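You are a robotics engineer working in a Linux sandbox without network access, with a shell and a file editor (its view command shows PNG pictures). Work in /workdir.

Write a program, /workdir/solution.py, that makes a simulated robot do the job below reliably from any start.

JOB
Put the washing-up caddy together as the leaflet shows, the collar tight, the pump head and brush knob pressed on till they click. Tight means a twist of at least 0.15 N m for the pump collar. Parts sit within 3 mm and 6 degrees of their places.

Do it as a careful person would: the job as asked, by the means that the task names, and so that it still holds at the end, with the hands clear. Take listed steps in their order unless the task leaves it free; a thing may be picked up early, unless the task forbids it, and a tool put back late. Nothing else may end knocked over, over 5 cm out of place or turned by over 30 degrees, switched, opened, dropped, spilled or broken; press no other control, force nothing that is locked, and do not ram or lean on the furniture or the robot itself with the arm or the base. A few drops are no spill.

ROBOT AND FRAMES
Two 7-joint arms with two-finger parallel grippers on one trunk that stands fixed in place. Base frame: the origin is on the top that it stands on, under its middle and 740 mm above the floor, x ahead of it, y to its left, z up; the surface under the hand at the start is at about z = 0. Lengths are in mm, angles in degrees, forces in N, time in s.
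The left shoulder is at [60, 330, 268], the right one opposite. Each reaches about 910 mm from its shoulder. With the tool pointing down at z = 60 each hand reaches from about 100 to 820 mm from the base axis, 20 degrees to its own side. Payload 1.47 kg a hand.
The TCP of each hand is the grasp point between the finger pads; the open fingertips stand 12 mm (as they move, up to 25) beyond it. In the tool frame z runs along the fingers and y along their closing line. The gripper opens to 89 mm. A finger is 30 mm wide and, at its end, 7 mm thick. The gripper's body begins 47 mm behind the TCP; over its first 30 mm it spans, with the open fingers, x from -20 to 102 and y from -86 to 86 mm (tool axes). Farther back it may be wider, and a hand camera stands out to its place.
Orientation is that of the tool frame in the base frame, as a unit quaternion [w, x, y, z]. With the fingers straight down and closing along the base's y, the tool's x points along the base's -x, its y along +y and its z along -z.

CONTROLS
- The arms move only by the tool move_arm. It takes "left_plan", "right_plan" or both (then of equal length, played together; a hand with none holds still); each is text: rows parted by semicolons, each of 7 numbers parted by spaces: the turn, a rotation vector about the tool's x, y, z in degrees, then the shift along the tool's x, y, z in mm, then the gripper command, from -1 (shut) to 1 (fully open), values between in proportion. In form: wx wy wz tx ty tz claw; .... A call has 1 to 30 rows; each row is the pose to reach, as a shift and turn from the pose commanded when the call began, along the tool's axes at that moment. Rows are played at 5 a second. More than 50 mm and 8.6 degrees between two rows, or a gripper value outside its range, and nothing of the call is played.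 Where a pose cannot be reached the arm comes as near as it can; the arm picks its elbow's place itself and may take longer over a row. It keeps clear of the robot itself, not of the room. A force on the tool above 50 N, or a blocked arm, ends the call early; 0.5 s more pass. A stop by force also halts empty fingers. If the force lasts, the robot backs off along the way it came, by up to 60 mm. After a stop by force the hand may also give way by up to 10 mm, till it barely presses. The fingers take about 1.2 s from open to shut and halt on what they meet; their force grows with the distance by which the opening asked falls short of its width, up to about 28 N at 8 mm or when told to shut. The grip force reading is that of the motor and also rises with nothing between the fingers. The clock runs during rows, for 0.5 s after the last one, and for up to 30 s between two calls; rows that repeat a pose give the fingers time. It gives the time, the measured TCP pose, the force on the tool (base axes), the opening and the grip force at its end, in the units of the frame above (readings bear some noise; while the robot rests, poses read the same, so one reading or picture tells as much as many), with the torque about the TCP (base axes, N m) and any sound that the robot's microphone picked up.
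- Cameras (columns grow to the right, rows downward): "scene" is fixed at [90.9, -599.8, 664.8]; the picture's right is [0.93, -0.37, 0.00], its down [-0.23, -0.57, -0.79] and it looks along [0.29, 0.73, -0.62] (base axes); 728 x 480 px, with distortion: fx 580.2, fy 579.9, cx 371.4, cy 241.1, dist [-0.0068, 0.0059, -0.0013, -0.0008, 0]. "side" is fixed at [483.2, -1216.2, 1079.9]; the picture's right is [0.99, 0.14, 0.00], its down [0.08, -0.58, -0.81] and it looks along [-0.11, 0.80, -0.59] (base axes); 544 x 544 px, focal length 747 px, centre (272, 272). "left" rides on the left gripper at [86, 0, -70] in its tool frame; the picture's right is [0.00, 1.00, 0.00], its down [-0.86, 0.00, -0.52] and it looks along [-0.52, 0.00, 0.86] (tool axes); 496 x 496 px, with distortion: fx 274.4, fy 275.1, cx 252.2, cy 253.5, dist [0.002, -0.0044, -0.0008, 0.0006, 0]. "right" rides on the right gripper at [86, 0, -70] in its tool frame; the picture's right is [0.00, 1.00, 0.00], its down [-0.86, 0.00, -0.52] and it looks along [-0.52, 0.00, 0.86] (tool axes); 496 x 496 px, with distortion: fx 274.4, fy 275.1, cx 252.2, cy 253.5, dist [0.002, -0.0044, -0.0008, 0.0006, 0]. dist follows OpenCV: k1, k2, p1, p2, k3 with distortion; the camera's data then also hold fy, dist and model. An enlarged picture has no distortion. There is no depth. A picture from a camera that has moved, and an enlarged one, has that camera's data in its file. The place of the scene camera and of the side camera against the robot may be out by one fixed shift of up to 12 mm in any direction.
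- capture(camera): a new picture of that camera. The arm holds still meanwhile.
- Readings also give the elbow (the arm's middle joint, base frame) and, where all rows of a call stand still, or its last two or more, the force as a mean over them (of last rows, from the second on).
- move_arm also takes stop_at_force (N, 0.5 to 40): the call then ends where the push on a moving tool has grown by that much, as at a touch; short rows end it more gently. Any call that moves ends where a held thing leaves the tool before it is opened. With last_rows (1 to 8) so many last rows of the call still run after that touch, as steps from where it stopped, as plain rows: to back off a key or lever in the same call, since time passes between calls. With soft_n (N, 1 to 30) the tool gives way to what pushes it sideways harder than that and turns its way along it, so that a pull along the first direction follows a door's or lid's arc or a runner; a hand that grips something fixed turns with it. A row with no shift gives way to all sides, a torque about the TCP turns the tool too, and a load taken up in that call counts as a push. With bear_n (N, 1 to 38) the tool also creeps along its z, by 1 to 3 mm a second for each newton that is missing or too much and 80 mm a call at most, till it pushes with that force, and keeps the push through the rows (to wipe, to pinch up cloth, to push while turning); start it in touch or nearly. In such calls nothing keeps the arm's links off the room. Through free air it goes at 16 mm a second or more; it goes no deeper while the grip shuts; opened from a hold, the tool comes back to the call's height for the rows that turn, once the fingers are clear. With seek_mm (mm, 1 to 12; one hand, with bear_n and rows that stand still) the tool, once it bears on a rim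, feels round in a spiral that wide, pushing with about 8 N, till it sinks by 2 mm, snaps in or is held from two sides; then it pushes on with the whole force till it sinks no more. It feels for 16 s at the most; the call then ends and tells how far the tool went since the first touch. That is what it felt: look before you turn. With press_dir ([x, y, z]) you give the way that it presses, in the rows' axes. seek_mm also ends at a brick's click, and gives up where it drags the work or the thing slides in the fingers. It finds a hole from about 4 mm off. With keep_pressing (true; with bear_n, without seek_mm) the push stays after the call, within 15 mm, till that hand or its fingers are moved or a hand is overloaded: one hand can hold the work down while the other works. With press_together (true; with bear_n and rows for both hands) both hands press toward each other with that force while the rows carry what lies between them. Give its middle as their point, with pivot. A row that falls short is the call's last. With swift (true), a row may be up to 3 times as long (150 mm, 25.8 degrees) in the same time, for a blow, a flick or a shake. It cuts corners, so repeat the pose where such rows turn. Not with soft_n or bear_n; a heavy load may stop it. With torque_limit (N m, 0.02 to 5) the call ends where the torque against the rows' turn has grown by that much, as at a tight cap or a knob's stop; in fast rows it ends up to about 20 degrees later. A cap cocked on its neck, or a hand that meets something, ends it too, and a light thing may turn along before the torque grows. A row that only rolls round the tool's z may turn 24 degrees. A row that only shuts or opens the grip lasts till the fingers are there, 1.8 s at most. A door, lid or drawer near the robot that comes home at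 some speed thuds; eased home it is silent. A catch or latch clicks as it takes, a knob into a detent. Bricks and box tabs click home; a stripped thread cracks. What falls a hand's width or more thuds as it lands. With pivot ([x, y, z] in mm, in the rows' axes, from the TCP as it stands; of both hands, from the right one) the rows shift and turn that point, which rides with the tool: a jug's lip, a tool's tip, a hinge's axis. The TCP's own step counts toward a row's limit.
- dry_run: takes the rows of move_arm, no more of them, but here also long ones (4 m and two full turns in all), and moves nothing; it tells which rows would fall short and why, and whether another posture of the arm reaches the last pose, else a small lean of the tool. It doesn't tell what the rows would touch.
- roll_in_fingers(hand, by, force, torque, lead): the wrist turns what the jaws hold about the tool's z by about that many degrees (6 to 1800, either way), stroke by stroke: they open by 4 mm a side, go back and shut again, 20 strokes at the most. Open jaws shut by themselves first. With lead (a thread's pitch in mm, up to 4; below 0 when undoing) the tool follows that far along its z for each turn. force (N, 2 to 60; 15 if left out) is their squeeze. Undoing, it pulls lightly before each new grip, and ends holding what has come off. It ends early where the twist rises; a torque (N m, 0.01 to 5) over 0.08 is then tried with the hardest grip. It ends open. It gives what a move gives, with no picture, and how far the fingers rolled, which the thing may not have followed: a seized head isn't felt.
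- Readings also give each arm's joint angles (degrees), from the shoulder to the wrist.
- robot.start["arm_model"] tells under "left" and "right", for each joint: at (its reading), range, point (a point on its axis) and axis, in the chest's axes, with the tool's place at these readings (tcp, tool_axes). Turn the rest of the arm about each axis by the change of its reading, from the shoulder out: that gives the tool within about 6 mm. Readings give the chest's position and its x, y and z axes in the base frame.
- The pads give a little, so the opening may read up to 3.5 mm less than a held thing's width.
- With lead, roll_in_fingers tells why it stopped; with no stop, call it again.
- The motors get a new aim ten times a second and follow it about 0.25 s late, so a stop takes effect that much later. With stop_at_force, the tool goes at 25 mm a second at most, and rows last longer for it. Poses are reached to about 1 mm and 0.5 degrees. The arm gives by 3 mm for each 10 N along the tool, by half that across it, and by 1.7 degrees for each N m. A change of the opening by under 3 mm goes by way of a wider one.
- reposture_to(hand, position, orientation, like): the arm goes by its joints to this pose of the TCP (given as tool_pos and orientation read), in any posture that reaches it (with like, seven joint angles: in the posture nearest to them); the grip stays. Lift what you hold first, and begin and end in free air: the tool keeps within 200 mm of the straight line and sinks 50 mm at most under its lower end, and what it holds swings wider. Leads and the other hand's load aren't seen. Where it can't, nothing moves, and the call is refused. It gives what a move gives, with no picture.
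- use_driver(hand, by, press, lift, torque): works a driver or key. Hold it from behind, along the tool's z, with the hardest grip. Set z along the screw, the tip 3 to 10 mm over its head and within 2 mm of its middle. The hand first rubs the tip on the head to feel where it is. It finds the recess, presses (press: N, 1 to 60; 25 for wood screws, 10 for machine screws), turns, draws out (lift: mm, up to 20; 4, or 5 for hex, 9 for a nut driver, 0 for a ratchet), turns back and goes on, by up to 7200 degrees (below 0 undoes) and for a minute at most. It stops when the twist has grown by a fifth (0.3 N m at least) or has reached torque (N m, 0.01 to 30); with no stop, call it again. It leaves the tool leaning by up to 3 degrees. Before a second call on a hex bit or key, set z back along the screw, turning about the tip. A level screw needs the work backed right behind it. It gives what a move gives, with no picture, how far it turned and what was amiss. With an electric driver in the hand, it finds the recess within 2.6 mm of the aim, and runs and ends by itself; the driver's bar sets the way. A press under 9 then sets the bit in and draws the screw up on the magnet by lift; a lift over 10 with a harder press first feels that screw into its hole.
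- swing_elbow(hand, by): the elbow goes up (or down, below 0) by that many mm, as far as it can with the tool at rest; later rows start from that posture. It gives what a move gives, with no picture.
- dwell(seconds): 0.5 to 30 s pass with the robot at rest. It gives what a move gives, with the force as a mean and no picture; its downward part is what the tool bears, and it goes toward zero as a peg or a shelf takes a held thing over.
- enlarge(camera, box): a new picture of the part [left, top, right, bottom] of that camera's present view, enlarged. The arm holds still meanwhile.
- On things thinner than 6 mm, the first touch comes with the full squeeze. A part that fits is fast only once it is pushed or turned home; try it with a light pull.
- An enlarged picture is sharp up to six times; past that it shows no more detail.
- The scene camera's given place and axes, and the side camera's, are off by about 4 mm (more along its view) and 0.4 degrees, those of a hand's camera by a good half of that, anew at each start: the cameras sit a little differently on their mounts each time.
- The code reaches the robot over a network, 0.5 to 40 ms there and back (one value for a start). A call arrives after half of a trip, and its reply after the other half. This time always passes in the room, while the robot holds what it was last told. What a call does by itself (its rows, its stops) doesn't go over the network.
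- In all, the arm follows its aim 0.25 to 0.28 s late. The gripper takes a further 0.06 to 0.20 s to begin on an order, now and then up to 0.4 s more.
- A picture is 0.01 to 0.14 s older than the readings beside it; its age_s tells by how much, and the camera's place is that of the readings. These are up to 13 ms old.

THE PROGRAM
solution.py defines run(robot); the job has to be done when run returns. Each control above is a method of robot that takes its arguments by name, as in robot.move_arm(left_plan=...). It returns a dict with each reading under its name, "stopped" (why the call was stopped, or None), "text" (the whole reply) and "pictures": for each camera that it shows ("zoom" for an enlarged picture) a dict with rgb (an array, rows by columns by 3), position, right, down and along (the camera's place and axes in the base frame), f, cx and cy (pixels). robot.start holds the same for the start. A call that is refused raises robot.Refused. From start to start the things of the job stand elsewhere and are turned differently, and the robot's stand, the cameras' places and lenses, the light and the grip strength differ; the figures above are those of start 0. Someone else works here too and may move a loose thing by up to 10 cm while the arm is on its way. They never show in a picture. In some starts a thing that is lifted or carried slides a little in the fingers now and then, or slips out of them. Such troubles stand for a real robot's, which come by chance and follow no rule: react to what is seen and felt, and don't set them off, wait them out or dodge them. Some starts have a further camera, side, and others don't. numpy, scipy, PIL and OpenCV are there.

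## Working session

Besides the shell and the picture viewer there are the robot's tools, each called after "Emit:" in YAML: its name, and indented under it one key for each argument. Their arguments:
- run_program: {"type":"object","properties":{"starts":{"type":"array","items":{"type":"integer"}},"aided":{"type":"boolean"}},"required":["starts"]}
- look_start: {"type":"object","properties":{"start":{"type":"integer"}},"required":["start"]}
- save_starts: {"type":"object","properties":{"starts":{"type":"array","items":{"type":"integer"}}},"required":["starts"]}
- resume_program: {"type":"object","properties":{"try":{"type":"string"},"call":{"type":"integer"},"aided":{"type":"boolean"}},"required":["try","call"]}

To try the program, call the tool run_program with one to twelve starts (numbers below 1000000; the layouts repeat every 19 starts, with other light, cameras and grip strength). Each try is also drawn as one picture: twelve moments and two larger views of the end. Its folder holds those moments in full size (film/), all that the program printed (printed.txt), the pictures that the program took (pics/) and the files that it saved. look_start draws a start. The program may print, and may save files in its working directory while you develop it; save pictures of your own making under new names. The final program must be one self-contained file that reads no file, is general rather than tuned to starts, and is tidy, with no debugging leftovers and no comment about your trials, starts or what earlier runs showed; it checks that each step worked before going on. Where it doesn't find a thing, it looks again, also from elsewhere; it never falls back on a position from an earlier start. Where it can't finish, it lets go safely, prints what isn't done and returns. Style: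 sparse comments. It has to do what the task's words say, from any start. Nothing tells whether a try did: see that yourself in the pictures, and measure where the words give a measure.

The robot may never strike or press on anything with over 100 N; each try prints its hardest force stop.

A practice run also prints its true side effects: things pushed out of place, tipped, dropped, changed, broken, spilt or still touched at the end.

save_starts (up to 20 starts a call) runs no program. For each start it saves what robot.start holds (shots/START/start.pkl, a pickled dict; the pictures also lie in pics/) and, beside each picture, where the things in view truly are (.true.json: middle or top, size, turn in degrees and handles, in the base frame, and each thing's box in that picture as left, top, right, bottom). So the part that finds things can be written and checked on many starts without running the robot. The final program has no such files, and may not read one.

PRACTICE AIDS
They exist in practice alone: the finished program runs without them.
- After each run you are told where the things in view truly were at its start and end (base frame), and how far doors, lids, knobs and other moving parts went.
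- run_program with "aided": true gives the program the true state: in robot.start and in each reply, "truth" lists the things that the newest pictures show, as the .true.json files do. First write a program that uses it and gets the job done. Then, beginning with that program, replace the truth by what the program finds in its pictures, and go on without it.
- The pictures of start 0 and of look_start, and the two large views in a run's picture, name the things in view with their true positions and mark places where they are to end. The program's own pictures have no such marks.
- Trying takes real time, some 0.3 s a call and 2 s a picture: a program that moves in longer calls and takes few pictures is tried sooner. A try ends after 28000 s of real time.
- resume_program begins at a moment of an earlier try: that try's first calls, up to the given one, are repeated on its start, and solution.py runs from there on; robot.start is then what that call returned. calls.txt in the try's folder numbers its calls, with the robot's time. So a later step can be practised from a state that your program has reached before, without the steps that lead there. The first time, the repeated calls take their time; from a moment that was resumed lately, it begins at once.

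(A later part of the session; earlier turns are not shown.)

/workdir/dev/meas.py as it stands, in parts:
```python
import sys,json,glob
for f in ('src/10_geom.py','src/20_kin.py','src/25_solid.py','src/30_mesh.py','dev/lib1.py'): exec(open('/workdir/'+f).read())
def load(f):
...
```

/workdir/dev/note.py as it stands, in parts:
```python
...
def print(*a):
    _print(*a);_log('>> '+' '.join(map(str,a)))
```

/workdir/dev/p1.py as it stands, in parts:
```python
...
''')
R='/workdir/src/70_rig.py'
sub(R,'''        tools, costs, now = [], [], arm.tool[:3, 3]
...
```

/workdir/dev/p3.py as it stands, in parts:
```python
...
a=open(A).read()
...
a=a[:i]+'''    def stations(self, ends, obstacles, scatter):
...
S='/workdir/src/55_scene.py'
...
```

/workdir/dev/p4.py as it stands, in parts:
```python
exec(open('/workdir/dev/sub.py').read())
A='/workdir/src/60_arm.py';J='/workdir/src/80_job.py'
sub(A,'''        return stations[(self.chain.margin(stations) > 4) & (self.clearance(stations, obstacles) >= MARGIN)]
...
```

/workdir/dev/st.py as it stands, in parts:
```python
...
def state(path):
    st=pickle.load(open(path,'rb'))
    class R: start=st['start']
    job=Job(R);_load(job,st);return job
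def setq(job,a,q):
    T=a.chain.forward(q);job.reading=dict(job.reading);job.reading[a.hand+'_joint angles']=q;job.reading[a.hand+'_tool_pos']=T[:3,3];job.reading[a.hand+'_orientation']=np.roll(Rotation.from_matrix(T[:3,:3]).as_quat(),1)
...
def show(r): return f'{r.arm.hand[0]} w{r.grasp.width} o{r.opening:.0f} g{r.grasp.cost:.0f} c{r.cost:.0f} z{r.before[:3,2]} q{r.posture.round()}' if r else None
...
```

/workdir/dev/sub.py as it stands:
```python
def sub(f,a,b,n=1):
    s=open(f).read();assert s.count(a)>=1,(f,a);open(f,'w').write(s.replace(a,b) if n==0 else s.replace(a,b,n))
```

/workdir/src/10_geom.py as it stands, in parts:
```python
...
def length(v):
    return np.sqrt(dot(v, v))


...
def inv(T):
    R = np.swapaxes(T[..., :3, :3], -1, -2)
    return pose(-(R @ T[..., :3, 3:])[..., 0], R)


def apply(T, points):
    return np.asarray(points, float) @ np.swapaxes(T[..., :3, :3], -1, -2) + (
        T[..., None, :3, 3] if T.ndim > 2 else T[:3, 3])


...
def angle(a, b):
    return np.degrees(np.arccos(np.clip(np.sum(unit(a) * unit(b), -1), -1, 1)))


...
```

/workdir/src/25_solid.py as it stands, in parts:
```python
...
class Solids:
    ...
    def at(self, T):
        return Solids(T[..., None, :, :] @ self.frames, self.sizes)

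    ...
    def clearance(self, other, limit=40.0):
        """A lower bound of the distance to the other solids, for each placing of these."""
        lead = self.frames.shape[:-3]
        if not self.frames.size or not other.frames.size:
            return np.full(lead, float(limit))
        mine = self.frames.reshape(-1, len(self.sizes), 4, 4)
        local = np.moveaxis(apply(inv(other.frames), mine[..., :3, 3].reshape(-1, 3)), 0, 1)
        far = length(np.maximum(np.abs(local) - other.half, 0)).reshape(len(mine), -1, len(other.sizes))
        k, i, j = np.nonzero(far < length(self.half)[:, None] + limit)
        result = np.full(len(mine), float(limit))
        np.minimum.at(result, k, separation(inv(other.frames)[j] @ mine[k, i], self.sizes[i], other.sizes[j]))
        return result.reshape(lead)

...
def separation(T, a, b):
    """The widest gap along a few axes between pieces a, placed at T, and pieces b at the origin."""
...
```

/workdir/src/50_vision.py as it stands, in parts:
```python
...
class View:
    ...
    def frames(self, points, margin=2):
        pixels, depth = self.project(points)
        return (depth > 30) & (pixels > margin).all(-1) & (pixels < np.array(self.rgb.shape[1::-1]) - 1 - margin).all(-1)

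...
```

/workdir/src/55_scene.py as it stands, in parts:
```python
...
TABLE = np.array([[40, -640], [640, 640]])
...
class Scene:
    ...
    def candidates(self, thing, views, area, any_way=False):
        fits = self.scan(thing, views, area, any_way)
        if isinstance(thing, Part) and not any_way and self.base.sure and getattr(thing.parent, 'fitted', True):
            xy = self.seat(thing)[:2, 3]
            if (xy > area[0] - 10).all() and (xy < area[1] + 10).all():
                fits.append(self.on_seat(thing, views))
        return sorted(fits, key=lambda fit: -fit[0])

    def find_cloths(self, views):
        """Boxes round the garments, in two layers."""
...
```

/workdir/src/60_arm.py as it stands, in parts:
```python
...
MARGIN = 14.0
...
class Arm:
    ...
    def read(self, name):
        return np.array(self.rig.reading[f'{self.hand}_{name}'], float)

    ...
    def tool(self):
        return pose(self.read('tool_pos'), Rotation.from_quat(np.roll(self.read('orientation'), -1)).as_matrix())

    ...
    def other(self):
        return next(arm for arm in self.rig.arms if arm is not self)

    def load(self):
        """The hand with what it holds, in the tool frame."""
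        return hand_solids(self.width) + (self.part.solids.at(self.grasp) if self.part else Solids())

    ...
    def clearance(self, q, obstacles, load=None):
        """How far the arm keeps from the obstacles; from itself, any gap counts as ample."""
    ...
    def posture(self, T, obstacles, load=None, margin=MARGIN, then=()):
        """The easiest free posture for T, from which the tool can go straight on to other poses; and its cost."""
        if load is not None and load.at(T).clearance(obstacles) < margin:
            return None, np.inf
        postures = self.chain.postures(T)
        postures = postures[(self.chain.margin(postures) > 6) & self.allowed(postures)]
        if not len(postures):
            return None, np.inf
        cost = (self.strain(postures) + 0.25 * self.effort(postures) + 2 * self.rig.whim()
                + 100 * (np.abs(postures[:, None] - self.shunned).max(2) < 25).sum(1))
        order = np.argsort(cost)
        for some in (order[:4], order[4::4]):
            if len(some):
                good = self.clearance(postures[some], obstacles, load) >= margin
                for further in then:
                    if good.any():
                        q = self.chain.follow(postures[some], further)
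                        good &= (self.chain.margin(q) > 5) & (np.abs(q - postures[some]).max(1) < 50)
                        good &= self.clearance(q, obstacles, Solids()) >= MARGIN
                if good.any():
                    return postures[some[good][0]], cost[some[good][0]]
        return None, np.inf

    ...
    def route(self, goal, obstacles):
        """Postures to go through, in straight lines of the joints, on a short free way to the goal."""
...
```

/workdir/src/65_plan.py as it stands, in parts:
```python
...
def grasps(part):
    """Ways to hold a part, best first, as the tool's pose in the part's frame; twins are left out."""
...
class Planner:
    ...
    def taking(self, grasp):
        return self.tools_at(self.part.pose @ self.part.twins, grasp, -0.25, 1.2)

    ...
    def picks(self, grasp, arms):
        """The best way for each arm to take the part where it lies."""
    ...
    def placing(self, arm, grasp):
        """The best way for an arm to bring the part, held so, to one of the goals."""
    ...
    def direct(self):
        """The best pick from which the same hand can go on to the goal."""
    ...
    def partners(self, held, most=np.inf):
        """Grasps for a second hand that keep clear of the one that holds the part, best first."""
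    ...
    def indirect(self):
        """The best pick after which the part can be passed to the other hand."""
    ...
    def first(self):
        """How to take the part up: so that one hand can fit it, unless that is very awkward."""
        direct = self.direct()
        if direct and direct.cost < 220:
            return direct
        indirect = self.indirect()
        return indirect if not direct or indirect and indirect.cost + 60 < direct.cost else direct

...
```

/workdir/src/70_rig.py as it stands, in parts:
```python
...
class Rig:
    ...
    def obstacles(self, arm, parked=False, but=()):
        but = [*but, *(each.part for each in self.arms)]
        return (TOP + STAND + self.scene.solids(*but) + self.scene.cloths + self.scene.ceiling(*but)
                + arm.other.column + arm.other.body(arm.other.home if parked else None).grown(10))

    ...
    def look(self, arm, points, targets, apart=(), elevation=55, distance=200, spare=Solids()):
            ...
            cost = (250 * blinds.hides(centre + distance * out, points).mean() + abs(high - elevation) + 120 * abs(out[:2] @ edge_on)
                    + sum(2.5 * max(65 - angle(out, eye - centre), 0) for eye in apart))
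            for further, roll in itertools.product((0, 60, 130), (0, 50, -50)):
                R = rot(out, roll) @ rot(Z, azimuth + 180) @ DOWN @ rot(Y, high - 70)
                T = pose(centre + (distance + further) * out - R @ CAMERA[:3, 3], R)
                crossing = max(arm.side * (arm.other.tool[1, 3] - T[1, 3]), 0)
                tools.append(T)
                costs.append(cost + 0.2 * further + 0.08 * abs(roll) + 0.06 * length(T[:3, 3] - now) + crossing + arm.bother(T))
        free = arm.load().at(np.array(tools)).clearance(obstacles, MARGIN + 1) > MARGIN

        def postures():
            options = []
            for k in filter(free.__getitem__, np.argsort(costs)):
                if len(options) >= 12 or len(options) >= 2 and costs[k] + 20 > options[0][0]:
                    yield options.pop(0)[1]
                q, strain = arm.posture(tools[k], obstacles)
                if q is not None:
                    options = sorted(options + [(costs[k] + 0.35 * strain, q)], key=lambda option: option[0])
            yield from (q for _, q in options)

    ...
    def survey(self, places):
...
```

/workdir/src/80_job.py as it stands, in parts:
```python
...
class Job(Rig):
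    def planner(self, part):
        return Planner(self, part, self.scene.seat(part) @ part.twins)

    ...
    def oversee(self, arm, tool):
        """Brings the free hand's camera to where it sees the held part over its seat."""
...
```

Emit:
run_program:
  starts: [3,4,8,9,11,13,15,31]
  aided: true

```text
start 3: the program ran to its end; ended at 681 s after 320 calls; force stops 0; side effects: none; picture: runs/031_start3/film.png
truly, at the start (base frame, mm): caddy base middle [258.0, 7.0, 18.0], turned -9.0 degrees; square soap bottle middle [351.0, 273.0, 62.0], turned 72.0 degrees; soap pump middle [422.0, 199.0, 74.0], turned -81.0 degrees; sponge grate middle [297.0, -274.0, 40.0], turned -91.0 degrees; brush head middle [377.0, -236.0, 44.0], turned -91.0 degrees; cloth rail middle [441.0, -278.0, 67.0], turned -1.0 degrees; pump collar middle [270.0, 245.0, 23.0], turned 174.0 degrees; pump head middle [488.0, 12.0, 12.0], turned 81.0 degrees; brush knob middle [375.0, -337.0, 43.0], turned 138.0 degrees; rail packing middle [361.0, -276.0, 12.0], turned -91.0 degrees; leaflet middle [615.0, -20.0, 133.0], turned -90.0 degrees; pump packing middle [360.0, 230.0, 24.0], turned -81.0 degrees; yellow baby t-shirt middle [423.0, -479.0, 23.0], its own corners (two of the hem, then the upper outer ends) [[479.0, -528.0, 35.0], [327.0, -530.0, 2.0], [409.0, -384.0, 1.0], [498.0, -511.0, 27.0]], the middle of its top edge [490.0, -525.0, 2.0], 25% lying open
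truly, at the end (base frame, mm): caddy base middle [258.0, 7.0, 18.0], turned -9.0 degrees; square soap bottle middle [177.0, 11.0, 59.0], turned -9.0 degrees; soap pump middle [178.0, 11.0, 77.0], turned -93.0 degrees; sponge grate middle [256.0, -3.0, 37.0], turned 171.0 degrees; brush head middle [335.0, -15.0, 43.0], turned -87.0 degrees; cloth rail middle [294.0, 40.0, 76.0], turned -99.0 degrees; pump collar middle [177.0, 11.0, 103.0], turned 75.0 degrees; pump head middle [187.0, 9.0, 136.0], turned -9.0 degrees; brush knob middle [335.0, -15.0, 73.0], turned 141.0 degrees; yellow baby t-shirt middle [423.0, -479.0, 23.0], its own corners (two of the hem, then the upper outer ends) [[479.0, -528.0, 35.0], [327.0, -530.0, 2.0], [409.0, -384.0, 1.0], [498.0, -511.0, 27.0]], the middle of its top edge [490.0, -525.0, 2.0], 25% lying open; red baby t-shirt middle [423.0, 467.0, 20.0], its own corners (two of the hem, then the upper outer ends) [[379.0, 488.0, 1.0], [411.0, 484.0, 2.0], [361.0, 497.0, 3.0], [454.0, 413.0, 1.0]], the middle of its top edge [430.0, 536.0, 2.0], 28% lying open; rail packing middle [361.0, -276.0, 12.0], turned -91.0 degrees
The caddy is put together.

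start 4: the program ran to its end; ended at 625 s after 327 calls; force stops 0; side effects: none; picture: runs/031_start4/film.png
truly, at the start (base frame, mm): caddy base middle [255.0, 19.0, 18.0], turned -2.0 degrees; square soap bottle middle [210.0, 269.0, 48.0], turned -95.0 degrees; soap pump middle [408.0, 233.0, 74.0], turned -87.0 degrees; sponge grate middle [281.0, -223.0, 40.0], turned -86.0 degrees; brush head middle [358.0, -177.0, 44.0], turned -86.0 degrees; cloth rail middle [426.0, -212.0, 67.0], turned 4.0 degrees; pump collar middle [481.0, 320.0, 9.0], turned 131.0 degrees; pump head middle [284.0, 350.0, 26.0], turned 64.0 degrees; brush knob middle [391.0, -281.0, 43.0], turned 148.0 degrees; leaflet middle [592.0, 39.0, 133.0], turned -88.0 degrees; pump packing middle [351.0, 270.0, 24.0], turned -87.0 degrees; rail packing middle [346.0, -218.0, 12.0], turned -86.0 degrees; yellow baby t-shirt middle [423.0, -430.0, 23.0], its own corners (two of the hem, then the upper outer ends) [[479.0, -478.0, 35.0], [327.0, -480.0, 2.0], [409.0, -334.0, 1.0], [498.0, -461.0, 27.0]], the middle of its top edge [489.0, -475.0, 2.0], 25% lying open; red baby t-shirt middle [423.0, 517.0, 20.0], its own corners (two of the hem, then the upper outer ends) [[379.0, 538.0, 1.0], [411.0, 534.0, 2.0], [361.0, 547.0, 3.0], [454.0, 463.0, 1.0]], the middle of its top edge [431.0, 586.0, 2.0], 28% lying open
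truly, at the end (base frame, mm): caddy base middle [255.0, 19.0, 18.0], turned -2.0 degrees; square soap bottle middle [175.0, 12.0, 59.0], turned -92.0 degrees; soap pump middle [175.0, 12.0, 77.0], turned -146.0 degrees; sponge grate middle [255.0, 10.0, 37.0], turned 178.0 degrees; brush head middle [335.0, 6.0, 43.0], turned -74.0 degrees; cloth rail middle [287.0, 56.0, 76.0], turned -92.0 degrees; pump collar middle [175.0, 12.0, 103.0], turned 56.0 degrees; pump head middle [184.0, 12.0, 136.0], turned -2.0 degrees; brush knob middle [335.0, 6.0, 73.0], turned 145.0 degrees; red baby t-shirt middle [423.0, 517.0, 20.0], its own corners (two of the hem, then the upper outer ends) [[379.0, 538.0, 1.0], [411.0, 534.0, 2.0], [361.0, 547.0, 3.0], [454.0, 463.0, 1.0]], the middle of its top edge [431.0, 586.0, 2.0], 28% lying open; yellow baby t-shirt middle [423.0, -430.0, 23.0], its own corners (two of the hem, then the upper outer ends) [[479.0, -478.0, 35.0], [327.0, -480.0, 2.0], [409.0, -334.0, 1.0], [498.0, -461.0, 27.0]], the middle of its top edge [489.0, -475.0, 2.0], 25% lying open; pump packing middle [351.0, 270.0, 24.0], turned -87.0 degrees
The caddy is put together.

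start 8: the program did not end by itself; ended at 161 s after 90 calls; force stops 0; side effects: caddy pump is still touched; picture: runs/031_start8/film.png
truly, at the start (base frame, mm): caddy base middle [209.0, -93.0, 18.0], turned -3.0 degrees; square soap bottle middle [212.0, 185.0, 48.0], turned -4.0 degrees; soap pump middle [431.0, 131.0, 74.0], turned -91.0 degrees; sponge grate middle [251.0, -307.0, 40.0], turned -97.0 degrees; brush head middle [335.0, -278.0, 44.0], turned -97.0 degrees; cloth rail middle [394.0, -325.0, 67.0], turned -7.0 degrees; pump collar middle [507.0, 276.0, 9.0], turned 41.0 degrees; pump head middle [451.0, -15.0, 12.0], turned -178.0 degrees; brush knob middle [313.0, -380.0, 43.0], turned 34.0 degrees; pump packing middle [376.0, 172.0, 24.0], turned -91.0 degrees; leaflet middle [603.0, -136.0, 133.0], turned -90.0 degrees; rail packing middle [315.0, -315.0, 12.0], turned -97.0 degrees; yellow baby t-shirt middle [423.0, -529.0, 23.0], its own corners (two of the hem, then the upper outer ends) [[479.0, -578.0, 35.0], [327.0, -580.0, 2.0], [409.0, -434.0, 1.0], [498.0, -561.0, 27.0]], the middle of its top edge [490.0, -575.0, 2.0], 25% lying open; red baby t-shirt middle [423.0, 417.0, 20.0], its own corners (two of the hem, then the upper outer ends) [[379.0, 438.0, 1.0], [411.0, 434.0, 2.0], [361.0, 447.0, 3.0], [454.0, 363.0, 1.0]], the middle of its top edge [430.0, 486.0, 2.0], 28% lying open
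truly, at the end (base frame, mm): caddy base middle [209.0, -93.0, 18.0], turned -3.0 degrees; square soap bottle middle [128.0, -97.0, 59.0], turned -3.0 degrees; soap pump middle [129.0, -98.0, 177.0], turned -94.0 degrees; sponge grate middle [251.0, -307.0, 40.0], turned -97.0 degrees; brush head middle [335.0, -278.0, 44.0], turned -97.0 degrees; cloth rail middle [394.0, -325.0, 67.0], turned -7.0 degrees; pump collar middle [507.0, 276.0, 9.0], turned 41.0 degrees; pump head middle [451.0, -15.0, 12.0], turned -178.0 degrees; brush knob middle [313.0, -380.0, 43.0], turned 34.0 degrees; rail packing middle [315.0, -315.0, 12.0], turned -97.0 degrees; yellow baby t-shirt middle [423.0, -529.0, 23.0], its own corners (two of the hem, then the upper outer ends) [[479.0, -578.0, 35.0], [327.0, -580.0, 2.0], [409.0, -434.0, 1.0], [498.0, -561.0, 27.0]], the middle of its top edge [490.0, -575.0, 2.0], 25% lying open; pump packing middle [376.0, 172.0, 24.0], turned -91.0 degrees

start 9: the program ran to its end; ended at 808 s after 405 calls; force stops 0; side effects: none; picture: runs/031_start9/film.png
truly, at the start (base frame, mm): caddy base middle [275.0, -31.0, 18.0], turned -131.0 degrees; square soap bottle middle [195.0, 248.0, 48.0], turned 170.0 degrees; soap pump middle [394.0, 177.0, 74.0], turned -90.0 degrees; sponge grate middle [297.0, -279.0, 40.0], turned -93.0 degrees; brush head middle [340.0, -200.0, 44.0], turned -4.0 degrees; cloth rail middle [442.0, -262.0, 67.0], turned -2.0 degrees; pump collar middle [442.0, -18.0, 9.0], turned 158.0 degrees; pump head middle [385.0, 323.0, 12.0], turned 176.0 degrees; brush knob middle [372.0, -314.0, 43.0], turned -109.0 degrees; rail packing middle [362.0, -260.0, 12.0], turned -92.0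 degrees; pump packing middle [338.0, 217.0, 24.0], turned -90.0 degrees; leaflet middle [595.0, -128.0, 133.0], turned -89.0 degrees; yellow baby t-shirt middle [423.0, -479.0, 23.0], its own corners (two of the hem, then the upper outer ends) [[479.0, -528.0, 35.0], [327.0, -530.0, 2.0], [409.0, -384.0, 1.0], [498.0, -511.0, 27.0]], the middle of its top edge [490.0, -525.0, 2.0], 25% lying open
truly, at the end (base frame, mm): caddy base middle [275.0, -31.0, 18.0], turned -131.0 degrees; square soap bottle middle [321.0, 35.0, 59.0], turned 140.0 degrees; soap pump middle [321.0, 36.0, 77.0], turned -86.0 degrees; sponge grate middle [269.0, -26.0, 37.0], turned 50.0 degrees; brush head middle [216.0, -87.0, 43.0], turned -45.0 degrees; cloth rail middle [284.0, -78.0, 76.0], turned -41.0 degrees; pump collar middle [321.0, 35.0, 103.0], turned 120.0 degrees; pump head middle [315.0, 28.0, 137.0], turned -130.0 degrees; brush knob middle [216.0, -87.0, 73.0], turned -104.0 degrees; yellow baby t-shirt middle [423.0, -479.0, 23.0], its own corners (two of the hem, then the upper outer ends) [[479.0, -528.0, 35.0], [327.0, -530.0, 2.0], [409.0, -384.0, 1.0], [498.0, -511.0, 27.0]], the middle of its top edge [490.0, -525.0, 2.0], 25% lying open; red baby t-shirt middle [423.0, 467.0, 20.0], its own corners (two of the hem, then the upper outer ends) [[379.0, 488.0, 1.0], [411.0, 484.0, 2.0], [361.0, 497.0, 3.0], [454.0, 413.0, 1.0]], the middle of its top edge [430.0, 536.0, 2.0], 28% lying open; rail packing middle [362.0, -260.0, 12.0], turned -92.0 degrees
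Trying again: the pump head slipped out of the fingers
Trying again: there is no way to grasp the pump head
Trying again: there is no way to grasp the pump head
The caddy is put together.

start 11: the program ran to its end; ended at 649 s after 333 calls; force stops 0; side effects: none; picture: runs/031_start11/film.png
truly, at the start (base frame, mm): caddy base middle [236.0, -64.0, 18.0], turned -17.0 degrees; square soap bottle middle [306.0, 269.0, 62.0], turned 37.0 degrees; soap pump middle [385.0, 196.0, 74.0], turned -80.0 degrees; sponge grate middle [290.0, -266.0, 40.0], turned -86.0 degrees; brush head middle [367.0, -221.0, 44.0], turned -86.0 degrees; cloth rail middle [434.0, -256.0, 67.0], turned 4.0 degrees; pump collar middle [438.0, -4.0, 9.0], turned -179.0 degrees; pump head middle [363.0, 113.0, 9.0], turned -7.0 degrees; brush knob middle [372.0, -300.0, 43.0], turned -86.0 degrees; rail packing middle [355.0, -262.0, 12.0], turned -86.0 degrees; pump packing middle [324.0, 226.0, 24.0], turned -80.0 degrees; leaflet middle [610.0, -61.0, 133.0], turned -93.0 degrees; yellow baby t-shirt middle [423.0, -479.0, 23.0], its own corners (two of the hem, then the upper outer ends) [[479.0, -528.0, 35.0], [327.0, -530.0, 2.0], [409.0, -384.0, 1.0], [498.0, -511.0, 27.0]], the middle of its top edge [490.0, -525.0, 2.0], 25% lying open
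truly, at the end (base frame, mm): caddy base middle [236.0, -63.0, 18.0], turned -17.0 degrees; square soap bottle middle [156.0, -48.0, 59.0], turned 73.0 degrees; soap pump middle [157.0, -48.0, 77.0], turned -77.0 degrees; sponge grate middle [234.0, -72.0, 37.0], turned 162.0 degrees; brush head middle [309.0, -97.0, 43.0], turned -92.0 degrees; cloth rail middle [277.0, -35.0, 76.0], turned 73.0 degrees; pump collar middle [156.0, -48.0, 103.0], turned 161.0 degrees; pump head middle [166.0, -51.0, 136.0], turned -17.0 degrees; brush knob middle [309.0, -97.0, 73.0], turned -91.0 degrees; yellow baby t-shirt middle [423.0, -479.0, 23.0], its own corners (two of the hem, then the upper outer ends) [[479.0, -528.0, 35.0], [327.0, -530.0, 2.0], [409.0, -384.0, 1.0], [498.0, -511.0, 27.0]], the middle of its top edge [490.0, -525.0, 2.0], 25% lying open; red baby t-shirt middle [423.0, 467.0, 20.0], its own corners (two of the hem, then the upper outer ends) [[379.0, 488.0, 1.0], [411.0, 484.0, 2.0], [361.0, 497.0, 3.0], [454.0, 413.0, 1.0]], the middle of its top edge [430.0, 536.0, 2.0], 28% lying open; rail packing middle [354.0, -262.0, 12.0], turned -86.0 degrees
Trying again: the rail slipped out of the fingers
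The caddy is put together.

start 13: the program ran to its end; ended at 548 s after 274 calls; force stops 0; side effects: none; picture: runs/031_start13/film.png
truly, at the start (base frame, mm): caddy base middle [393.0, 39.0, 18.0], turned -117.0 degrees; square soap bottle middle [230.0, 95.0, 48.0], turned -92.0 degrees; soap pump middle [407.0, 240.0, 74.0], turned -94.0 degrees; sponge grate middle [288.0, -260.0, 40.0], turned 175.0 degrees; brush head middle [371.0, -178.0, 44.0], turned -97.0 degrees; cloth rail middle [431.0, -225.0, 67.0], turned -7.0 degrees; pump collar middle [351.0, 297.0, 23.0], turned 126.0 degrees; pump head middle [311.0, 379.0, 12.0], turned -99.0 degrees; brush knob middle [362.0, -257.0, 43.0], turned -97.0 degrees; rail packing middle [352.0, -216.0, 12.0], turned -97.0 degrees; pump packing middle [354.0, 283.0, 24.0], turned -94.0 degrees; leaflet middle [608.0, 23.0, 133.0], turned -90.0 degrees; red baby t-shirt middle [423.0, 517.0, 20.0], its own corners (two of the hem, then the upper outer ends) [[379.0, 538.0, 1.0], [411.0, 534.0, 2.0], [361.0, 547.0, 3.0], [454.0, 463.0, 1.0]], the middle of its top edge [431.0, 586.0, 2.0], 28% lying open; yellow baby t-shirt middle [423.0, -430.0, 23.0], its own corners (two of the hem, then the upper outer ends) [[479.0, -478.0, 35.0], [327.0, -480.0, 2.0], [409.0, -334.0, 1.0], [498.0, -461.0, 27.0]], the middle of its top edge [489.0, -475.0, 2.0], 25% lying open
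truly, at the end (base frame, mm): caddy base middle [393.0, 40.0, 18.0], turned -117.0 degrees; square soap bottle middle [422.0, 115.0, 59.0], turned -117.0 degrees; soap pump middle [423.0, 116.0, 77.0], turned -104.0 degrees; sponge grate middle [385.0, 43.0, 37.0], turned -117.0 degrees; brush head middle [349.0, -28.0, 43.0], turned -51.0 degrees; cloth rail middle [415.0, -5.0, 76.0], turned -27.0 degrees; pump collar middle [422.0, 115.0, 103.0], turned 124.0 degrees; pump head middle [418.0, 107.0, 136.0], turned -117.0 degrees; brush knob middle [349.0, -28.0, 73.0], turned -92.0 degrees; red baby t-shirt middle [423.0, 517.0, 20.0], its own corners (two of the hem, then the upper outer ends) [[379.0, 538.0, 1.0], [411.0, 534.0, 2.0], [361.0, 547.0, 3.0], [454.0, 463.0, 1.0]], the middle of its top edge [431.0, 586.0, 2.0], 28% lying open; yellow baby t-shirt middle [423.0, -430.0, 23.0], its own corners (two of the hem, then the upper outer ends) [[479.0, -478.0, 35.0], [327.0, -480.0, 2.0], [409.0, -334.0, 1.0], [498.0, -461.0, 27.0]], the middle of its top edge [489.0, -475.0, 2.0], 25% lying open; pump packing middle [354.0, 283.0, 24.0], turned -94.0 degrees
The caddy is put together.

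start 15: the program ran to its end; ended at 636 s after 323 calls; force stops 0; side effects: none; picture: runs/031_start15/film.png
truly, at the start (base frame, mm): caddy base middle [234.0, 3.0, 18.0], turned 18.0 degrees; square soap bottle middle [307.0, 293.0, 62.0], turned 162.0 degrees; soap pump middle [360.0, 230.0, 74.0], turned -90.0 degrees; sponge grate middle [229.0, -193.0, 40.0], turned -98.0 degrees; brush head middle [314.0, -166.0, 44.0], turned -98.0 degrees; cloth rail middle [373.0, -215.0, 67.0], turned -8.0 degrees; pump collar middle [157.0, 195.0, 9.0], turned 81.0 degrees; pump head middle [301.0, 198.0, 26.0], turned -79.0 degrees; brush knob middle [318.0, -255.0, 43.0], turned -103.0 degrees; leaflet middle [545.0, 40.0, 133.0], turned -86.0 degrees; pump packing middle [305.0, 270.0, 24.0], turned -90.0 degrees; rail packing middle [294.0, -203.0, 12.0], turned -98.0 degrees; yellow baby t-shirt middle [373.0, -429.0, 23.0], its own corners (two of the hem, then the upper outer ends) [[429.0, -478.0, 35.0], [277.0, -480.0, 2.0], [359.0, -334.0, 1.0], [448.0, -461.0, 27.0]], the middle of its top edge [440.0, -475.0, 2.0], 25% lying open; red baby t-shirt middle [373.0, 517.0, 20.0], its own corners (two of the hem, then the upper outer ends) [[329.0, 538.0, 1.0], [361.0, 534.0, 2.0], [311.0, 547.0, 3.0], [403.0, 463.0, 1.0]], the middle of its top edge [380.0, 586.0, 2.0], 28% lying open
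truly, at the end (base frame, mm): caddy base middle [234.0, 3.0, 18.0], turned 18.0 degrees; square soap bottle middle [160.0, -31.0, 59.0], turned -162.0 degrees; soap pump middle [160.0, -31.0, 77.0], turned -109.0 degrees; sponge grate middle [237.0, -6.0, 37.0], turned -162.0 degrees; brush head middle [313.0, 18.0, 43.0], turned -96.0 degrees; cloth rail middle [251.0, 48.0, 76.0], turned -72.0 degrees; pump collar middle [160.0, -31.0, 103.0], turned 116.0 degrees; pump head middle [169.0, -27.0, 136.0], turned 19.0 degrees; brush knob middle [313.0, 18.0, 73.0], turned -100.0 degrees; red baby t-shirt middle [373.0, 517.0, 20.0], its own corners (two of the hem, then the upper outer ends) [[329.0, 538.0, 1.0], [361.0, 534.0, 2.0], [311.0, 547.0, 3.0], [403.0, 463.0, 1.0]], the middle of its top edge [380.0, 586.0, 2.0], 28% lying open; yellow baby t-shirt middle [373.0, -429.0, 23.0], its own corners (two of the hem, then the upper outer ends) [[429.0, -478.0, 35.0], [277.0, -480.0, 2.0], [359.0, -334.0, 1.0], [448.0, -461.0, 27.0]], the middle of its top edge [440.0, -475.0, 2.0], 25% lying open; pump packing middle [305.0, 270.0, 24.0], turned -90.0 degrees
Trying again: the bottle is not where it was
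The caddy is put together.

start 31: the program ran to its end; ended at 641 s after 329 calls; force stops 0; side effects: none; picture: runs/031_start31/film.png
truly, at the start (base frame, mm): caddy base middle [216.0, -76.0, 18.0], turned -45.0 degrees; square soap bottle middle [135.0, 243.0, 26.0], turned -60.0 degrees; soap pump middle [351.0, 133.0, 74.0], turned -92.0 degrees; sponge grate middle [231.0, -349.0, 40.0], turned 90.0 degrees; brush head middle [305.0, -276.0, 44.0], turned -88.0 degrees; cloth rail middle [371.0, -313.0, 67.0], turned 2.0 degrees; pump collar middle [230.0, 97.0, 23.0], turned -107.0 degrees; pump head middle [278.0, 305.0, 12.0], turned 97.0 degrees; brush knob middle [334.0, -358.0, 43.0], turned -76.0 degrees; leaflet middle [540.0, -129.0, 133.0], turned -93.0 degrees; rail packing middle [291.0, -316.0, 12.0], turned -88.0 degrees; yellow baby t-shirt middle [373.0, -529.0, 23.0], its own corners (two of the hem, then the upper outer ends) [[429.0, -578.0, 35.0], [277.0, -580.0, 2.0], [359.0, -434.0, 1.0], [448.0, -561.0, 27.0]], the middle of its top edge [440.0, -575.0, 2.0], 25% lying open; pump packing middle [297.0, 174.0, 24.0], turned -92.0 degrees
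truly, at the end (base frame, mm): caddy base middle [216.0, -76.0, 18.0], turned -45.0 degrees; square soap bottle middle [153.0, -26.0, 59.0], turned 46.0 degrees; soap pump middle [153.0, -26.0, 77.0], turned -82.0 degrees; sponge grate middle [209.0, -82.0, 37.0], turned 135.0 degrees; brush head middle [266.0, -140.0, 43.0], turned -30.0 degrees; cloth rail middle [264.0, -71.0, 76.0], turned 45.0 degrees; pump collar middle [153.0, -26.0, 103.0], turned -134.0 degrees; pump head middle [160.0, -32.0, 136.0], turned -43.0 degrees; brush knob middle [266.0, -140.0, 73.0], turned -78.0 degrees; yellow baby t-shirt middle [373.0, -529.0, 23.0], its own corners (two of the hem, then the upper outer ends) [[429.0, -578.0, 35.0], [277.0, -580.0, 2.0], [359.0, -434.0, 1.0], [448.0, -561.0, 27.0]], the middle of its top edge [440.0, -575.0, 2.0], 25% lying open; red baby t-shirt middle [373.0, 417.0, 20.0], its own corners (two of the hem, then the upper outer ends) [[329.0, 438.0, 1.0], [361.0, 434.0, 2.0], [311.0, 447.0, 3.0], [404.0, 363.0, 1.0]], the middle of its top edge [380.0, 486.0, 2.0], 28% lying open; rail packing middle [291.0, -316.0, 12.0], turned -88.0 degrees
Trying again: the left arm finds no way to its work
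The caddy is put together.
```

```bash
cd /workdir; ls runs/031_start8; cat runs/031_start8/printed.txt | tail -20; cut -c1-200 runs/031_start8/notes.txt | tail -12; tail -5 runs/031_start8/trace.txt | cut -c1-220; tail -3 runs/031_start8/calls.txt | cut -c1-300
```

```text
calls.txt
film
film.png
n14.pkl
n15.pkl
n16.pkl
n18.pkl
n2.pkl
n20.pkl
notes.txt
pics
printed.txt
s56.pkl
s63.pkl
s76.pkl
s86.pkl
solution.py
trace.txt
#9 c56 242s search grate 0.76 [ 250.1 -307.3   24. ] z[  0   0 100] x82
#10 c56 261s search brush head 0.64 [ 334.3 -278.    24. ] z[  0   0 100] x0
#11 c56 270s search knob 0.54 [ 312.2 -379.7   24. ] z[  0   0 100] x0
#12 c56 275s search rail 0.78 [ 394.  -326.1    4. ] z[  0   0 100] x173
#13 c56 279s pick bottle 0.08 [211.4 184.6 147.9] z[   0    0 -100] x86 right w51.4 tilt0 c38
#14 c59 307s take bottle 0.73 [211.9 184.9   0. ] z[  0   0 100] x-4
#15 c70 336s parent base 0.61 d[-0.1 -0.3  0. ] r[-0.  0.  0.]
#16 c70 336s in hand bottle 0.81 d[ 0.3 -1.3 -0.3] r[-0.3  0.  -0. ]
#17 c72 345s lowered bottle 0.14 d[ 0.4 -0.1  0.1] r[-0. -0. -0.] 
#18 c76 353s verify bottle 0.74 d[ 0.6 -0.5  0.4] r[-0.5 -0.4 -0.8]
#19 c76 353s pick pump 1.60 [431.1 129.7 202.9] z[   0    0 -100] x-0 left w12.1 tilt0 c30
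#20 c82 366s take pump 0.63 [431.  129.9  18. ] z[  0   0 100] x1
c86 move_arm  | l [430.9, 129.7, 182.0] w12.5 F[-0.2, 0.1, 0.6]
c87 reposture_to hand=left like=[ 50.  -7.   4. 127.   1.  60.  53.] | l [309.9, -18.9, 212.8] w12.5 F[-0.6, 0.1, 0.2]
c88 reposture_to hand=left like=[ 74.  -8.   6. 122.   1.  65.  77.] | l [128.4, -97.2, 246.0] w12.5 F[0.2, 0.3, -0.1]
c89 move_arm stop_at_force=5 | l [128.4, -98.3, 236.2] w12.5 F[-0.5, -0.1, -1.0]
c90 move_arm  | r [320.0, -500.4, 379.9] w88.7 F[0.2, 0.2, -0.6]
88 157.9 s reposture_to
89 159.6 s move_arm
90 160.9 s move_arm
```

```bash
cd /workdir; ls -la --time-style=full-iso runs/031_start8 | head -30; for s in 3 4 9 11 13 15 31; do echo $s $(stat -c %y runs/031_start$s/n2.pkl runs/031_start$s/notes.txt | cut -c12-19) $(tail -2 runs/031_start$s/notes.txt | head -1 | cut -c1-20); done; dmesg 2>/dev/null | tail -3; cat /sys/fs/cgroup/memory.events /sys/fs/cgroup/memory.peak /sys/fs/cgroup/memory.max 2>/dev/null; free -m
```

```text
total 12680
drwxr-xr-x  4 agent agent    4096 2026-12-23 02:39:56.766869095 +0000 .
drwxr-xr-x 62 agent agent    4096 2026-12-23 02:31:20.518847320 +0000 ..
-rw-r--r--  1 agent agent    1894 1970-01-01 00:00:00.000000000 +0000 calls.txt
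drwxr-xr-x  2 agent agent    4096 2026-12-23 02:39:56.750869094 +0000 film
-rw-r--r--  1 agent agent 1469424 1970-01-01 00:00:00.000000000 +0000 film.png
-rw-r--r--  1 agent agent  751070 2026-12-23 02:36:00.682564192 +0000 n14.pkl
-rw-r--r--  1 agent agent 1499751 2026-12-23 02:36:29.246752972 +0000 n15.pkl
-rw-r--r--  1 agent agent 1499921 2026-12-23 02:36:29.549463629 +0000 n16.pkl
-rw-r--r--  1 agent agent 1499920 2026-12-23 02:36:46.702598118 +0000 n18.pkl
-rw-r--r--  1 agent agent 5239697 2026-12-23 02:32:34.386850436 +0000 n2.pkl
-rw-r--r--  1 agent agent  751069 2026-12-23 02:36:59.975817871 +0000 n20.pkl
-rw-r--r--  1 agent agent    1622 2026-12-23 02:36:59.970861638 +0000 notes.txt
drwxr-xr-x  2 agent agent    4096 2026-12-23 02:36:59.874334349 +0000 pics
-rw-r--r--  1 agent agent       0 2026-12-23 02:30:53.134505646 +0000 printed.txt
-rw-r--r--  1 agent agent   24695 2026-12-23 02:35:30.056860916 +0000 s56.pkl
-rw-r--r--  1 agent agent   24721 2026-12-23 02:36:10.468427241 +0000 s63.pkl
-rw-r--r--  1 agent agent   24594 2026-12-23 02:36:46.703968919 +0000 s76.pkl
-rw-r--r--  1 agent agent   25576 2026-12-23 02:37:11.821416554 +0000 s86.pkl
-rw-r--r--  1 agent agent  106169 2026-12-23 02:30:52.597889152 +0000 solution.py
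-rw-r--r--  1 agent agent    8131 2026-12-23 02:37:21.913399582 +0000 trace.txt
3 02:32:56 02:52:23 #81 c318 1259s verif
4 02:32:30 02:51:12 #74 c325 1214s verif
9 02:33:00 02:56:13 #86 c403 1488s verif
11 02:32:39 02:52:00 #74 c330 1261s verif
13 02:32:57 02:49:06 #67 c271 1060s verif
15 02:32:27 02:51:26 #81 c321 1227s verif
31 02:32:58 02:51:51 #75 c321 1228s verif
               total        used        free      shared  buff/cache   available
Mem:            3984         322        3709          13         154        3662
Swap:              0           0           0
```

```bash
cd /workdir; cat > dev/t31.py <<'EOF'
exec(open('/workdir/dev/st.py').read())
import resource,tracemalloc
def rss(): return resource.getrusage(resource.RUSAGE_SELF).ru_maxrss//1024
job=state('/workdir/runs/031_start8/s86.pkl');S=job.scene;a=job.arms[0];print(rss())
tracemalloc.start()
def peak(s):
    print(s,tracemalloc.get_traced_memory()[1]>>20,'MB rss',rss(),round(time.time()-t0,1));tracemalloc.reset_peak()
t0=time.time()
r=job.planner(a.part).placing(a,a.held);peak('placing')
setq(job,a,r.posture)
Arm.travel=lambda s,q,T=None:s.route(q,s.rig.obstacles(s)) is not None
Arm.grip=lambda s,o:None
job.oversee(a,r.grasp.tool);peak('oversee')
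for p in S.parts: grasps(p);peak('grasps '+p.name)
for p in S.parts[2:]: job.planner(p).first();peak('first '+p.name)
for p in S.parts[2:4]: job.planner(p).indirect();peak('indirect '+p.name)
V=survey(8);S.find_cloths(V);peak('cloths')
for p in S.parts[4:6]: S.candidates(p,V,TABLE);peak('scan '+p.name)
S.candidates(S.parts[3],V,TABLE,True);peak('scan any')
print(V[0].rgb.shape)
EOF
python dev/t31.py
```

```text
101
placing 14 MB rss 115 0.1
oversee 506 MB rss 615 8.5
grasps bottle 14 MB rss 615 8.6
grasps pump 32 MB rss 615 8.6
grasps collar 11 MB rss 615 8.7
grasps pump head 236 MB rss 615 9.4
grasps grate 39 MB rss 615 9.5
grasps brush head 30 MB rss 615 9.5
grasps knob 28 MB rss 615 9.6
grasps rail 104 MB rss 615 9.8
first collar 19 MB rss 615 10.1
first pump head 11 MB rss 615 10.2
first grate 13 MB rss 615 16.1
first brush head 19 MB rss 615 16.3
first knob 18 MB rss 615 17.1
first rail 12 MB rss 615 17.2
indirect collar 21 MB rss 615 24.6
indirect pump head 14 MB rss 615 54.8Traceback (most recent call last):
  File "/workdir/dev/t31.py", line 17, in <module>
    V=survey(8);S.find_cloths(V);peak('cloths')
  File "<string>", line 11, in survey
FileNotFoundError: [Errno 2] No such file or directory: '/workdir/runs/016_start8/log.pkl'
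```

```bash
cd /workdir; cat > /tmp/p.py <<'EOF'
exec(open('dev/sub.py').read())
sub('src/25_solid.py',"""        np.minimum.at(result, k, separation(inv(other.frames)[j] @ mine[k, i], self.sizes[i], other.sizes[j]))
        return""","""        for k, i, j in np.array_split(pairs, pairs.shape[1] // 2000 + 1, 1):
            np.minimum.at(result, k, separation(back[j] @ mine[k, i], self.sizes[i], other.sizes[j]))
        return""")
sub('src/25_solid.py',"""        mine = self.frames.reshape(-1, len(self.sizes), 4, 4)
        local = np.moveaxis(apply(inv(other.frames), mine""","""        mine, back = self.frames.reshape(-1, len(self.sizes), 4, 4), inv(other.frames)
        local = np.moveaxis(apply(back, mine""")
sub('src/25_solid.py',"""        k, i, j = np.nonzero(far < length(self.half)[:, None] + limit)
""","""        pairs = np.array(np.nonzero(far < length(self.half)[:, None] + limit))
""")
sub('src/70_rig.py',"""        free = arm.load().at(np.array(tools)).clearance(obstacles, MARGIN + 1) > MARGIN
""","")
sub('src/70_rig.py',"for k in filter(free.__getitem__, np.argsort(costs)):","for k in np.argsort(costs):")
sub('src/70_rig.py',"q, strain = arm.posture(tools[k], obstacles)\n                if q is not None:\n                    options","q, strain = arm.posture(tools[k], obstacles, arm.load())\n                if q is not None:\n                    options")
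sub('src/60_arm.py',"load.at(T).clearance(obstacles) < margin","load.at(T).clearance(obstacles, margin) < margin")
sub('dev/t31.py',"survey(8)","survey(7)")
EOF
python /tmp/p.py; ls -d runs/016*; python dev/t31.py; for s in 9 11 15 31; do echo == $s; grep -n -B3 -A6 ">> Try" runs/031_start$s/notes.txt | cut -c1-190; done
```

```text
runs/016_start19
runs/016_start21
runs/016_start24
runs/016_start25
runs/016_start26
runs/016_start29
runs/016_start30
runs/016_start31
runs/016_start35
runs/016_start37
101
placing 14 MB rss 115 0.1
oversee 24 MB rss 129 8.1
grasps bottle 7 MB rss 129 8.2
grasps pump 7 MB rss 129 8.2
grasps collar 6 MB rss 129 8.2
grasps pump head 30 MB rss 140 8.7
grasps grate 15 MB rss 140 8.8
grasps brush head 12 MB rss 140 8.9
grasps knob 14 MB rss 140 8.9
grasps rail 41 MB rss 155 9.1
first collar 19 MB rss 155 9.3
first pump head 12 MB rss 155 9.5
first grate 13 MB rss 155 15.4
first brush head 19 MB rss 155 15.6
first knob 18 MB rss 155 16.4
first rail 12 MB rss 155 16.5
indirect collar 18 MB rss 155 24.3
indirect pump head 14 MB rss 155 54.7
== 9
37-#35 c138 762s pick pump head 22.50 [403.1 329.8 115.8] z[   0    0 -100] x-139 left w22 tilt0 c98
38-#36 c141 768s take pump head 0.64 [395.  322.5   0. ] z[  0   0 100] x176
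39-   c146 reposture_to stopped (left hand): the held thing left the tool; the commanded pose is now the measured one []
40:>> Trying again: the pump head slipped out of the fingers
41-#37 c151 794s search pump head 0.33 [328.1  69.   58. ] z[   0    0 -100] x-37
42-#38 c156 815s confirm pump head 0.16 [310.2  65.8  46. ] z[63 77  0] x-39
43-#39 c156 815s search pump head 0.32 [285.1  60.5  46. ] z[ 72 -70   0] x46
44-#40 c163 845s confirm pump head 0.41 [293.1  35.   46. ] z[-77  64   0] x50
45:>> Trying again: there is no way to grasp the pump head
46-#41 c168 869s search pump head 0.30 [194.3 -74.6  46.1] z[-84  55   0] x57
47-#42 c178 898s confirm pump head 0.25 [193.4 -68.5  11. ] z[-64  77   0] x40
48-#43 c178 912s search pump head 0.26 [305.9  65.6  40.9] z[63 77  9] x-39
49-#44 c186 944s confirm pump head 0.27 [297.5  77.   43.4] z[ 76 -64  11] x-129
50-#45 c186 944s search pump head 0.25 [268.2  48.3  62.2] z[ 74 -67  -6] x-135
51-#46 c191 958s confirm pump head 0.35 [278.7  55.7  46. ] z[ 72 -70   0] x46
52-#47 c233 1038s search pump head 0.55 [403.4 248.4  25. ] z[-39 -92   0] x157
53-#48 c240 1073s confirm pump head 0.57 [403.9 247.8  22.4] z[-40 -89  21] x159
54:>> Trying again: there is no way to grasp the pump head
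55-#49 c246 1092s search pump head 0.51 [403.4 248.3  25. ] z[-37 -93   0] x158
56-#50 c251 1106s confirm pump head 0.61 [403.6 248.   22.9] z[-41 -89  20] x159
57-#51 c251 1107s pick pump head 117.80 [411.7 272.2 112.1] z[ -6 -20 -98] x-115 left w16.9 tilt90 c84
58-#52 c254 1115s take pump head 0.59 [403.4 248.   22.9] z[-40 -89  20] x159
59-#53 c259 1127s hand over pump head 6.00 [309.  -65.  258.4] z[  0  71 -71] x22 right w22 tilt0 c141
60-#54 c264 1138s in hand pump head 0.69 d[-0.2 -0.1  0.1] r[ 2.2  0.4 -1.6]
== 11
65-#62 c274 1126s verify knob 0.56 d[-0.1  0.4 -0.1] r[0.5 0.1 0. ]
66-#63 c274 1126s pick rail 0.00 [ 433.5 -255.7  214.4] z[   0    0 -100] x94 right w6 tilt0 c9
67-#64 c280 1138s take rail 0.66 [ 435.2 -255.1    4. ] z[  0   0 100] x4
68:>> Trying again: the rail slipped out of the fingers
69-   c285 move_arm stopped in row 2 (right hand): the held thing left the tool; the commanded pose is now the measured  []
70-#65 c291 1159s search rail 0.62 [ 433.3 -256.1    4. ] z[  0   0 100] x4
71-#66 c297 1180s confirm rail 0.68 [ 433.9 -255.2    4. ] z[  0   0 100] x4
72-#67 c297 1181s pick rail 0.00 [ 433.9 -255.2  214.3] z[   0    0 -100] x-86 right w6 tilt0 c27
73-#68 c302 1195s take rail 0.69 [ 434.  -256.1    4. ] z[  0   0 100] x4
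74-#69 c313 1219s parent base 0.74 d[ 0.8  0.4 -0. ] r[ 0.  0. -0.]
== 15
13-#12 c51 246s search rail 0.74 [ 372.5 -214.4    4. ] z[  0   0 100] x172
14-#13 c51 248s pick bottle 0.08 [306.8 293.5 161.9] z[   0    0 -100] x72 right w51.4 tilt0 c24
15-#14 c54 276s take bottle 0.05 [311.6 296.7  14. ] z[  0   0 100] x-15
16:>> Trying again: the bottle is not where it was
17-#15 c64 298s search bottle 0.73 [375.1 302.1  14. ] z[  0   0 100] x74
18-#16 c70 313s confirm bottle 0.68 [374.9 301.7  14. ] z[  0   0 100] x74
19-#17 c70 313s pick bottle 0.08 [374.9 301.7 161.9] z[   0    0 -100] x-106 left w51.4 tilt0 c28
20-#18 c74 326s take bottle 0.72 [374.3 301.8  14. ] z[  0   0 100] x74
21-#19 c87 361s parent base 0.52 d[-0.2  0.2 -0. ] r[ 0. -0. -0.]
22-#20 c87 361s in hand bottle 0.76 d[-0.8  0.1 -0.6] r[-0.1 -0.  -0. ]
== 31
16-# c60 refused left [ -63.  -23.   57.  158. -150.  -55.   -3.] it found no way there; nothing moved
17-# c61 refused left [ -63.  -23.   57.  158. -150.  -55.   -3.] it found no way there; nothing moved
18-# c62 refused left [ -63.  -23.   57.  158. -150.  -55.   -3.] it found no way there; nothing moved
19:>> Trying again: the left arm finds no way to its work
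20-#14 c62 315s pick bottle 122.36 [189.1 273.7 109.5] z[-22 -13 -97] x-150 left w51.4 tilt105 c178
21-#15 c65 325s take bottle 0.75 [176.9 266.6  25.7] z[-87 -49   0] x-38
22-#16 c71 341s hand over bottle 0.08 [372.5 -53.7 233. ] z[-73  54 -43] x25 right w51.4 tilt0 c163
23-#17 c76 358s in hand bottle 0.73 d[0.7 1.3 0.7] r[ 0.2  0.1 -0.2]
24-#18 c92 536s parent base 0.64 d[0.1 0.4 0. ] r[-0.  0. -0.]
25-#19 c92 536s in hand bottle 0.77 d[ 0.4  0.5 -0.2] r[-0.  0. -0.]Traceback (most recent call last):
  File "/workdir/dev/t31.py", line 17, in <module>
    V=survey(7);S.find_cloths(V);peak('cloths')
  File "<string>", line 11, in survey
FileNotFoundError: [Errno 2] No such file or directory: '/workdir/runs/016_start7/log.pkl'
```

```bash
cd /workdir; ls runs/031_start9/s2[345]*; cat > dev/t30.py <<'EOF'
exec(open('/workdir/dev/st.py').read())
job=state(sys.argv[1]);S=job.scene;part=S.parts[int(sys.argv[2])];print(part.pose,part.sure);part.sure=True
P=job.planner(part);firsts=[]
for grasp in grasps(part):
    slip = grasp.cost - 0.7 * angle(grasp.tool[:3, 2], -Z)
    tools = P.taking(grasp) if slip < 130 else ()
    if len(tools): firsts.append((slip + 0.8 * angle(tools[:, :3, 2], -Z).min(), grasp))
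print(len(firsts),len(P.seconds))
for own,g in sorted(firsts,key=lambda f:f[0])[:int(sys.argv[3])]:
    t0=time.time();partner=next(P.partners(g),None)
    print(round(own),g.width,g.tool[:3,3],g.tool[:3,2],g.tool[:3,1],partner and round(partner.cost),round(time.time()-t0,1))
    if partner:
      for r in P.picks(g,job.arms):
        pl=P.placing(r.arm.other,partner)
        print('    ',show(r),'place',pl and round(pl.cost))
t0=time.time();print(show(P.direct()),show(P.indirect()),time.time()-t0)
EOF
python dev/t30.py runs/031_start9/s240.pkl 3 25
```

```text
runs/031_start9/s240.pkl
runs/031_start9/s251.pkl
runs/031_start9/s258.pkl
[[ -0.9   0.2  -0.4 403.9]
 [  0.3  -0.3  -0.9 247.8]
 [ -0.3  -0.9   0.2  22.4]
 [  0.    0.    0.    1. ]] False
1 1084
69 4.9 [ 21.1 -22.9  17.3] [0.3 1.  0. ] [0. 0. 1.] 17 0.0
None None 1.020500898361206
```

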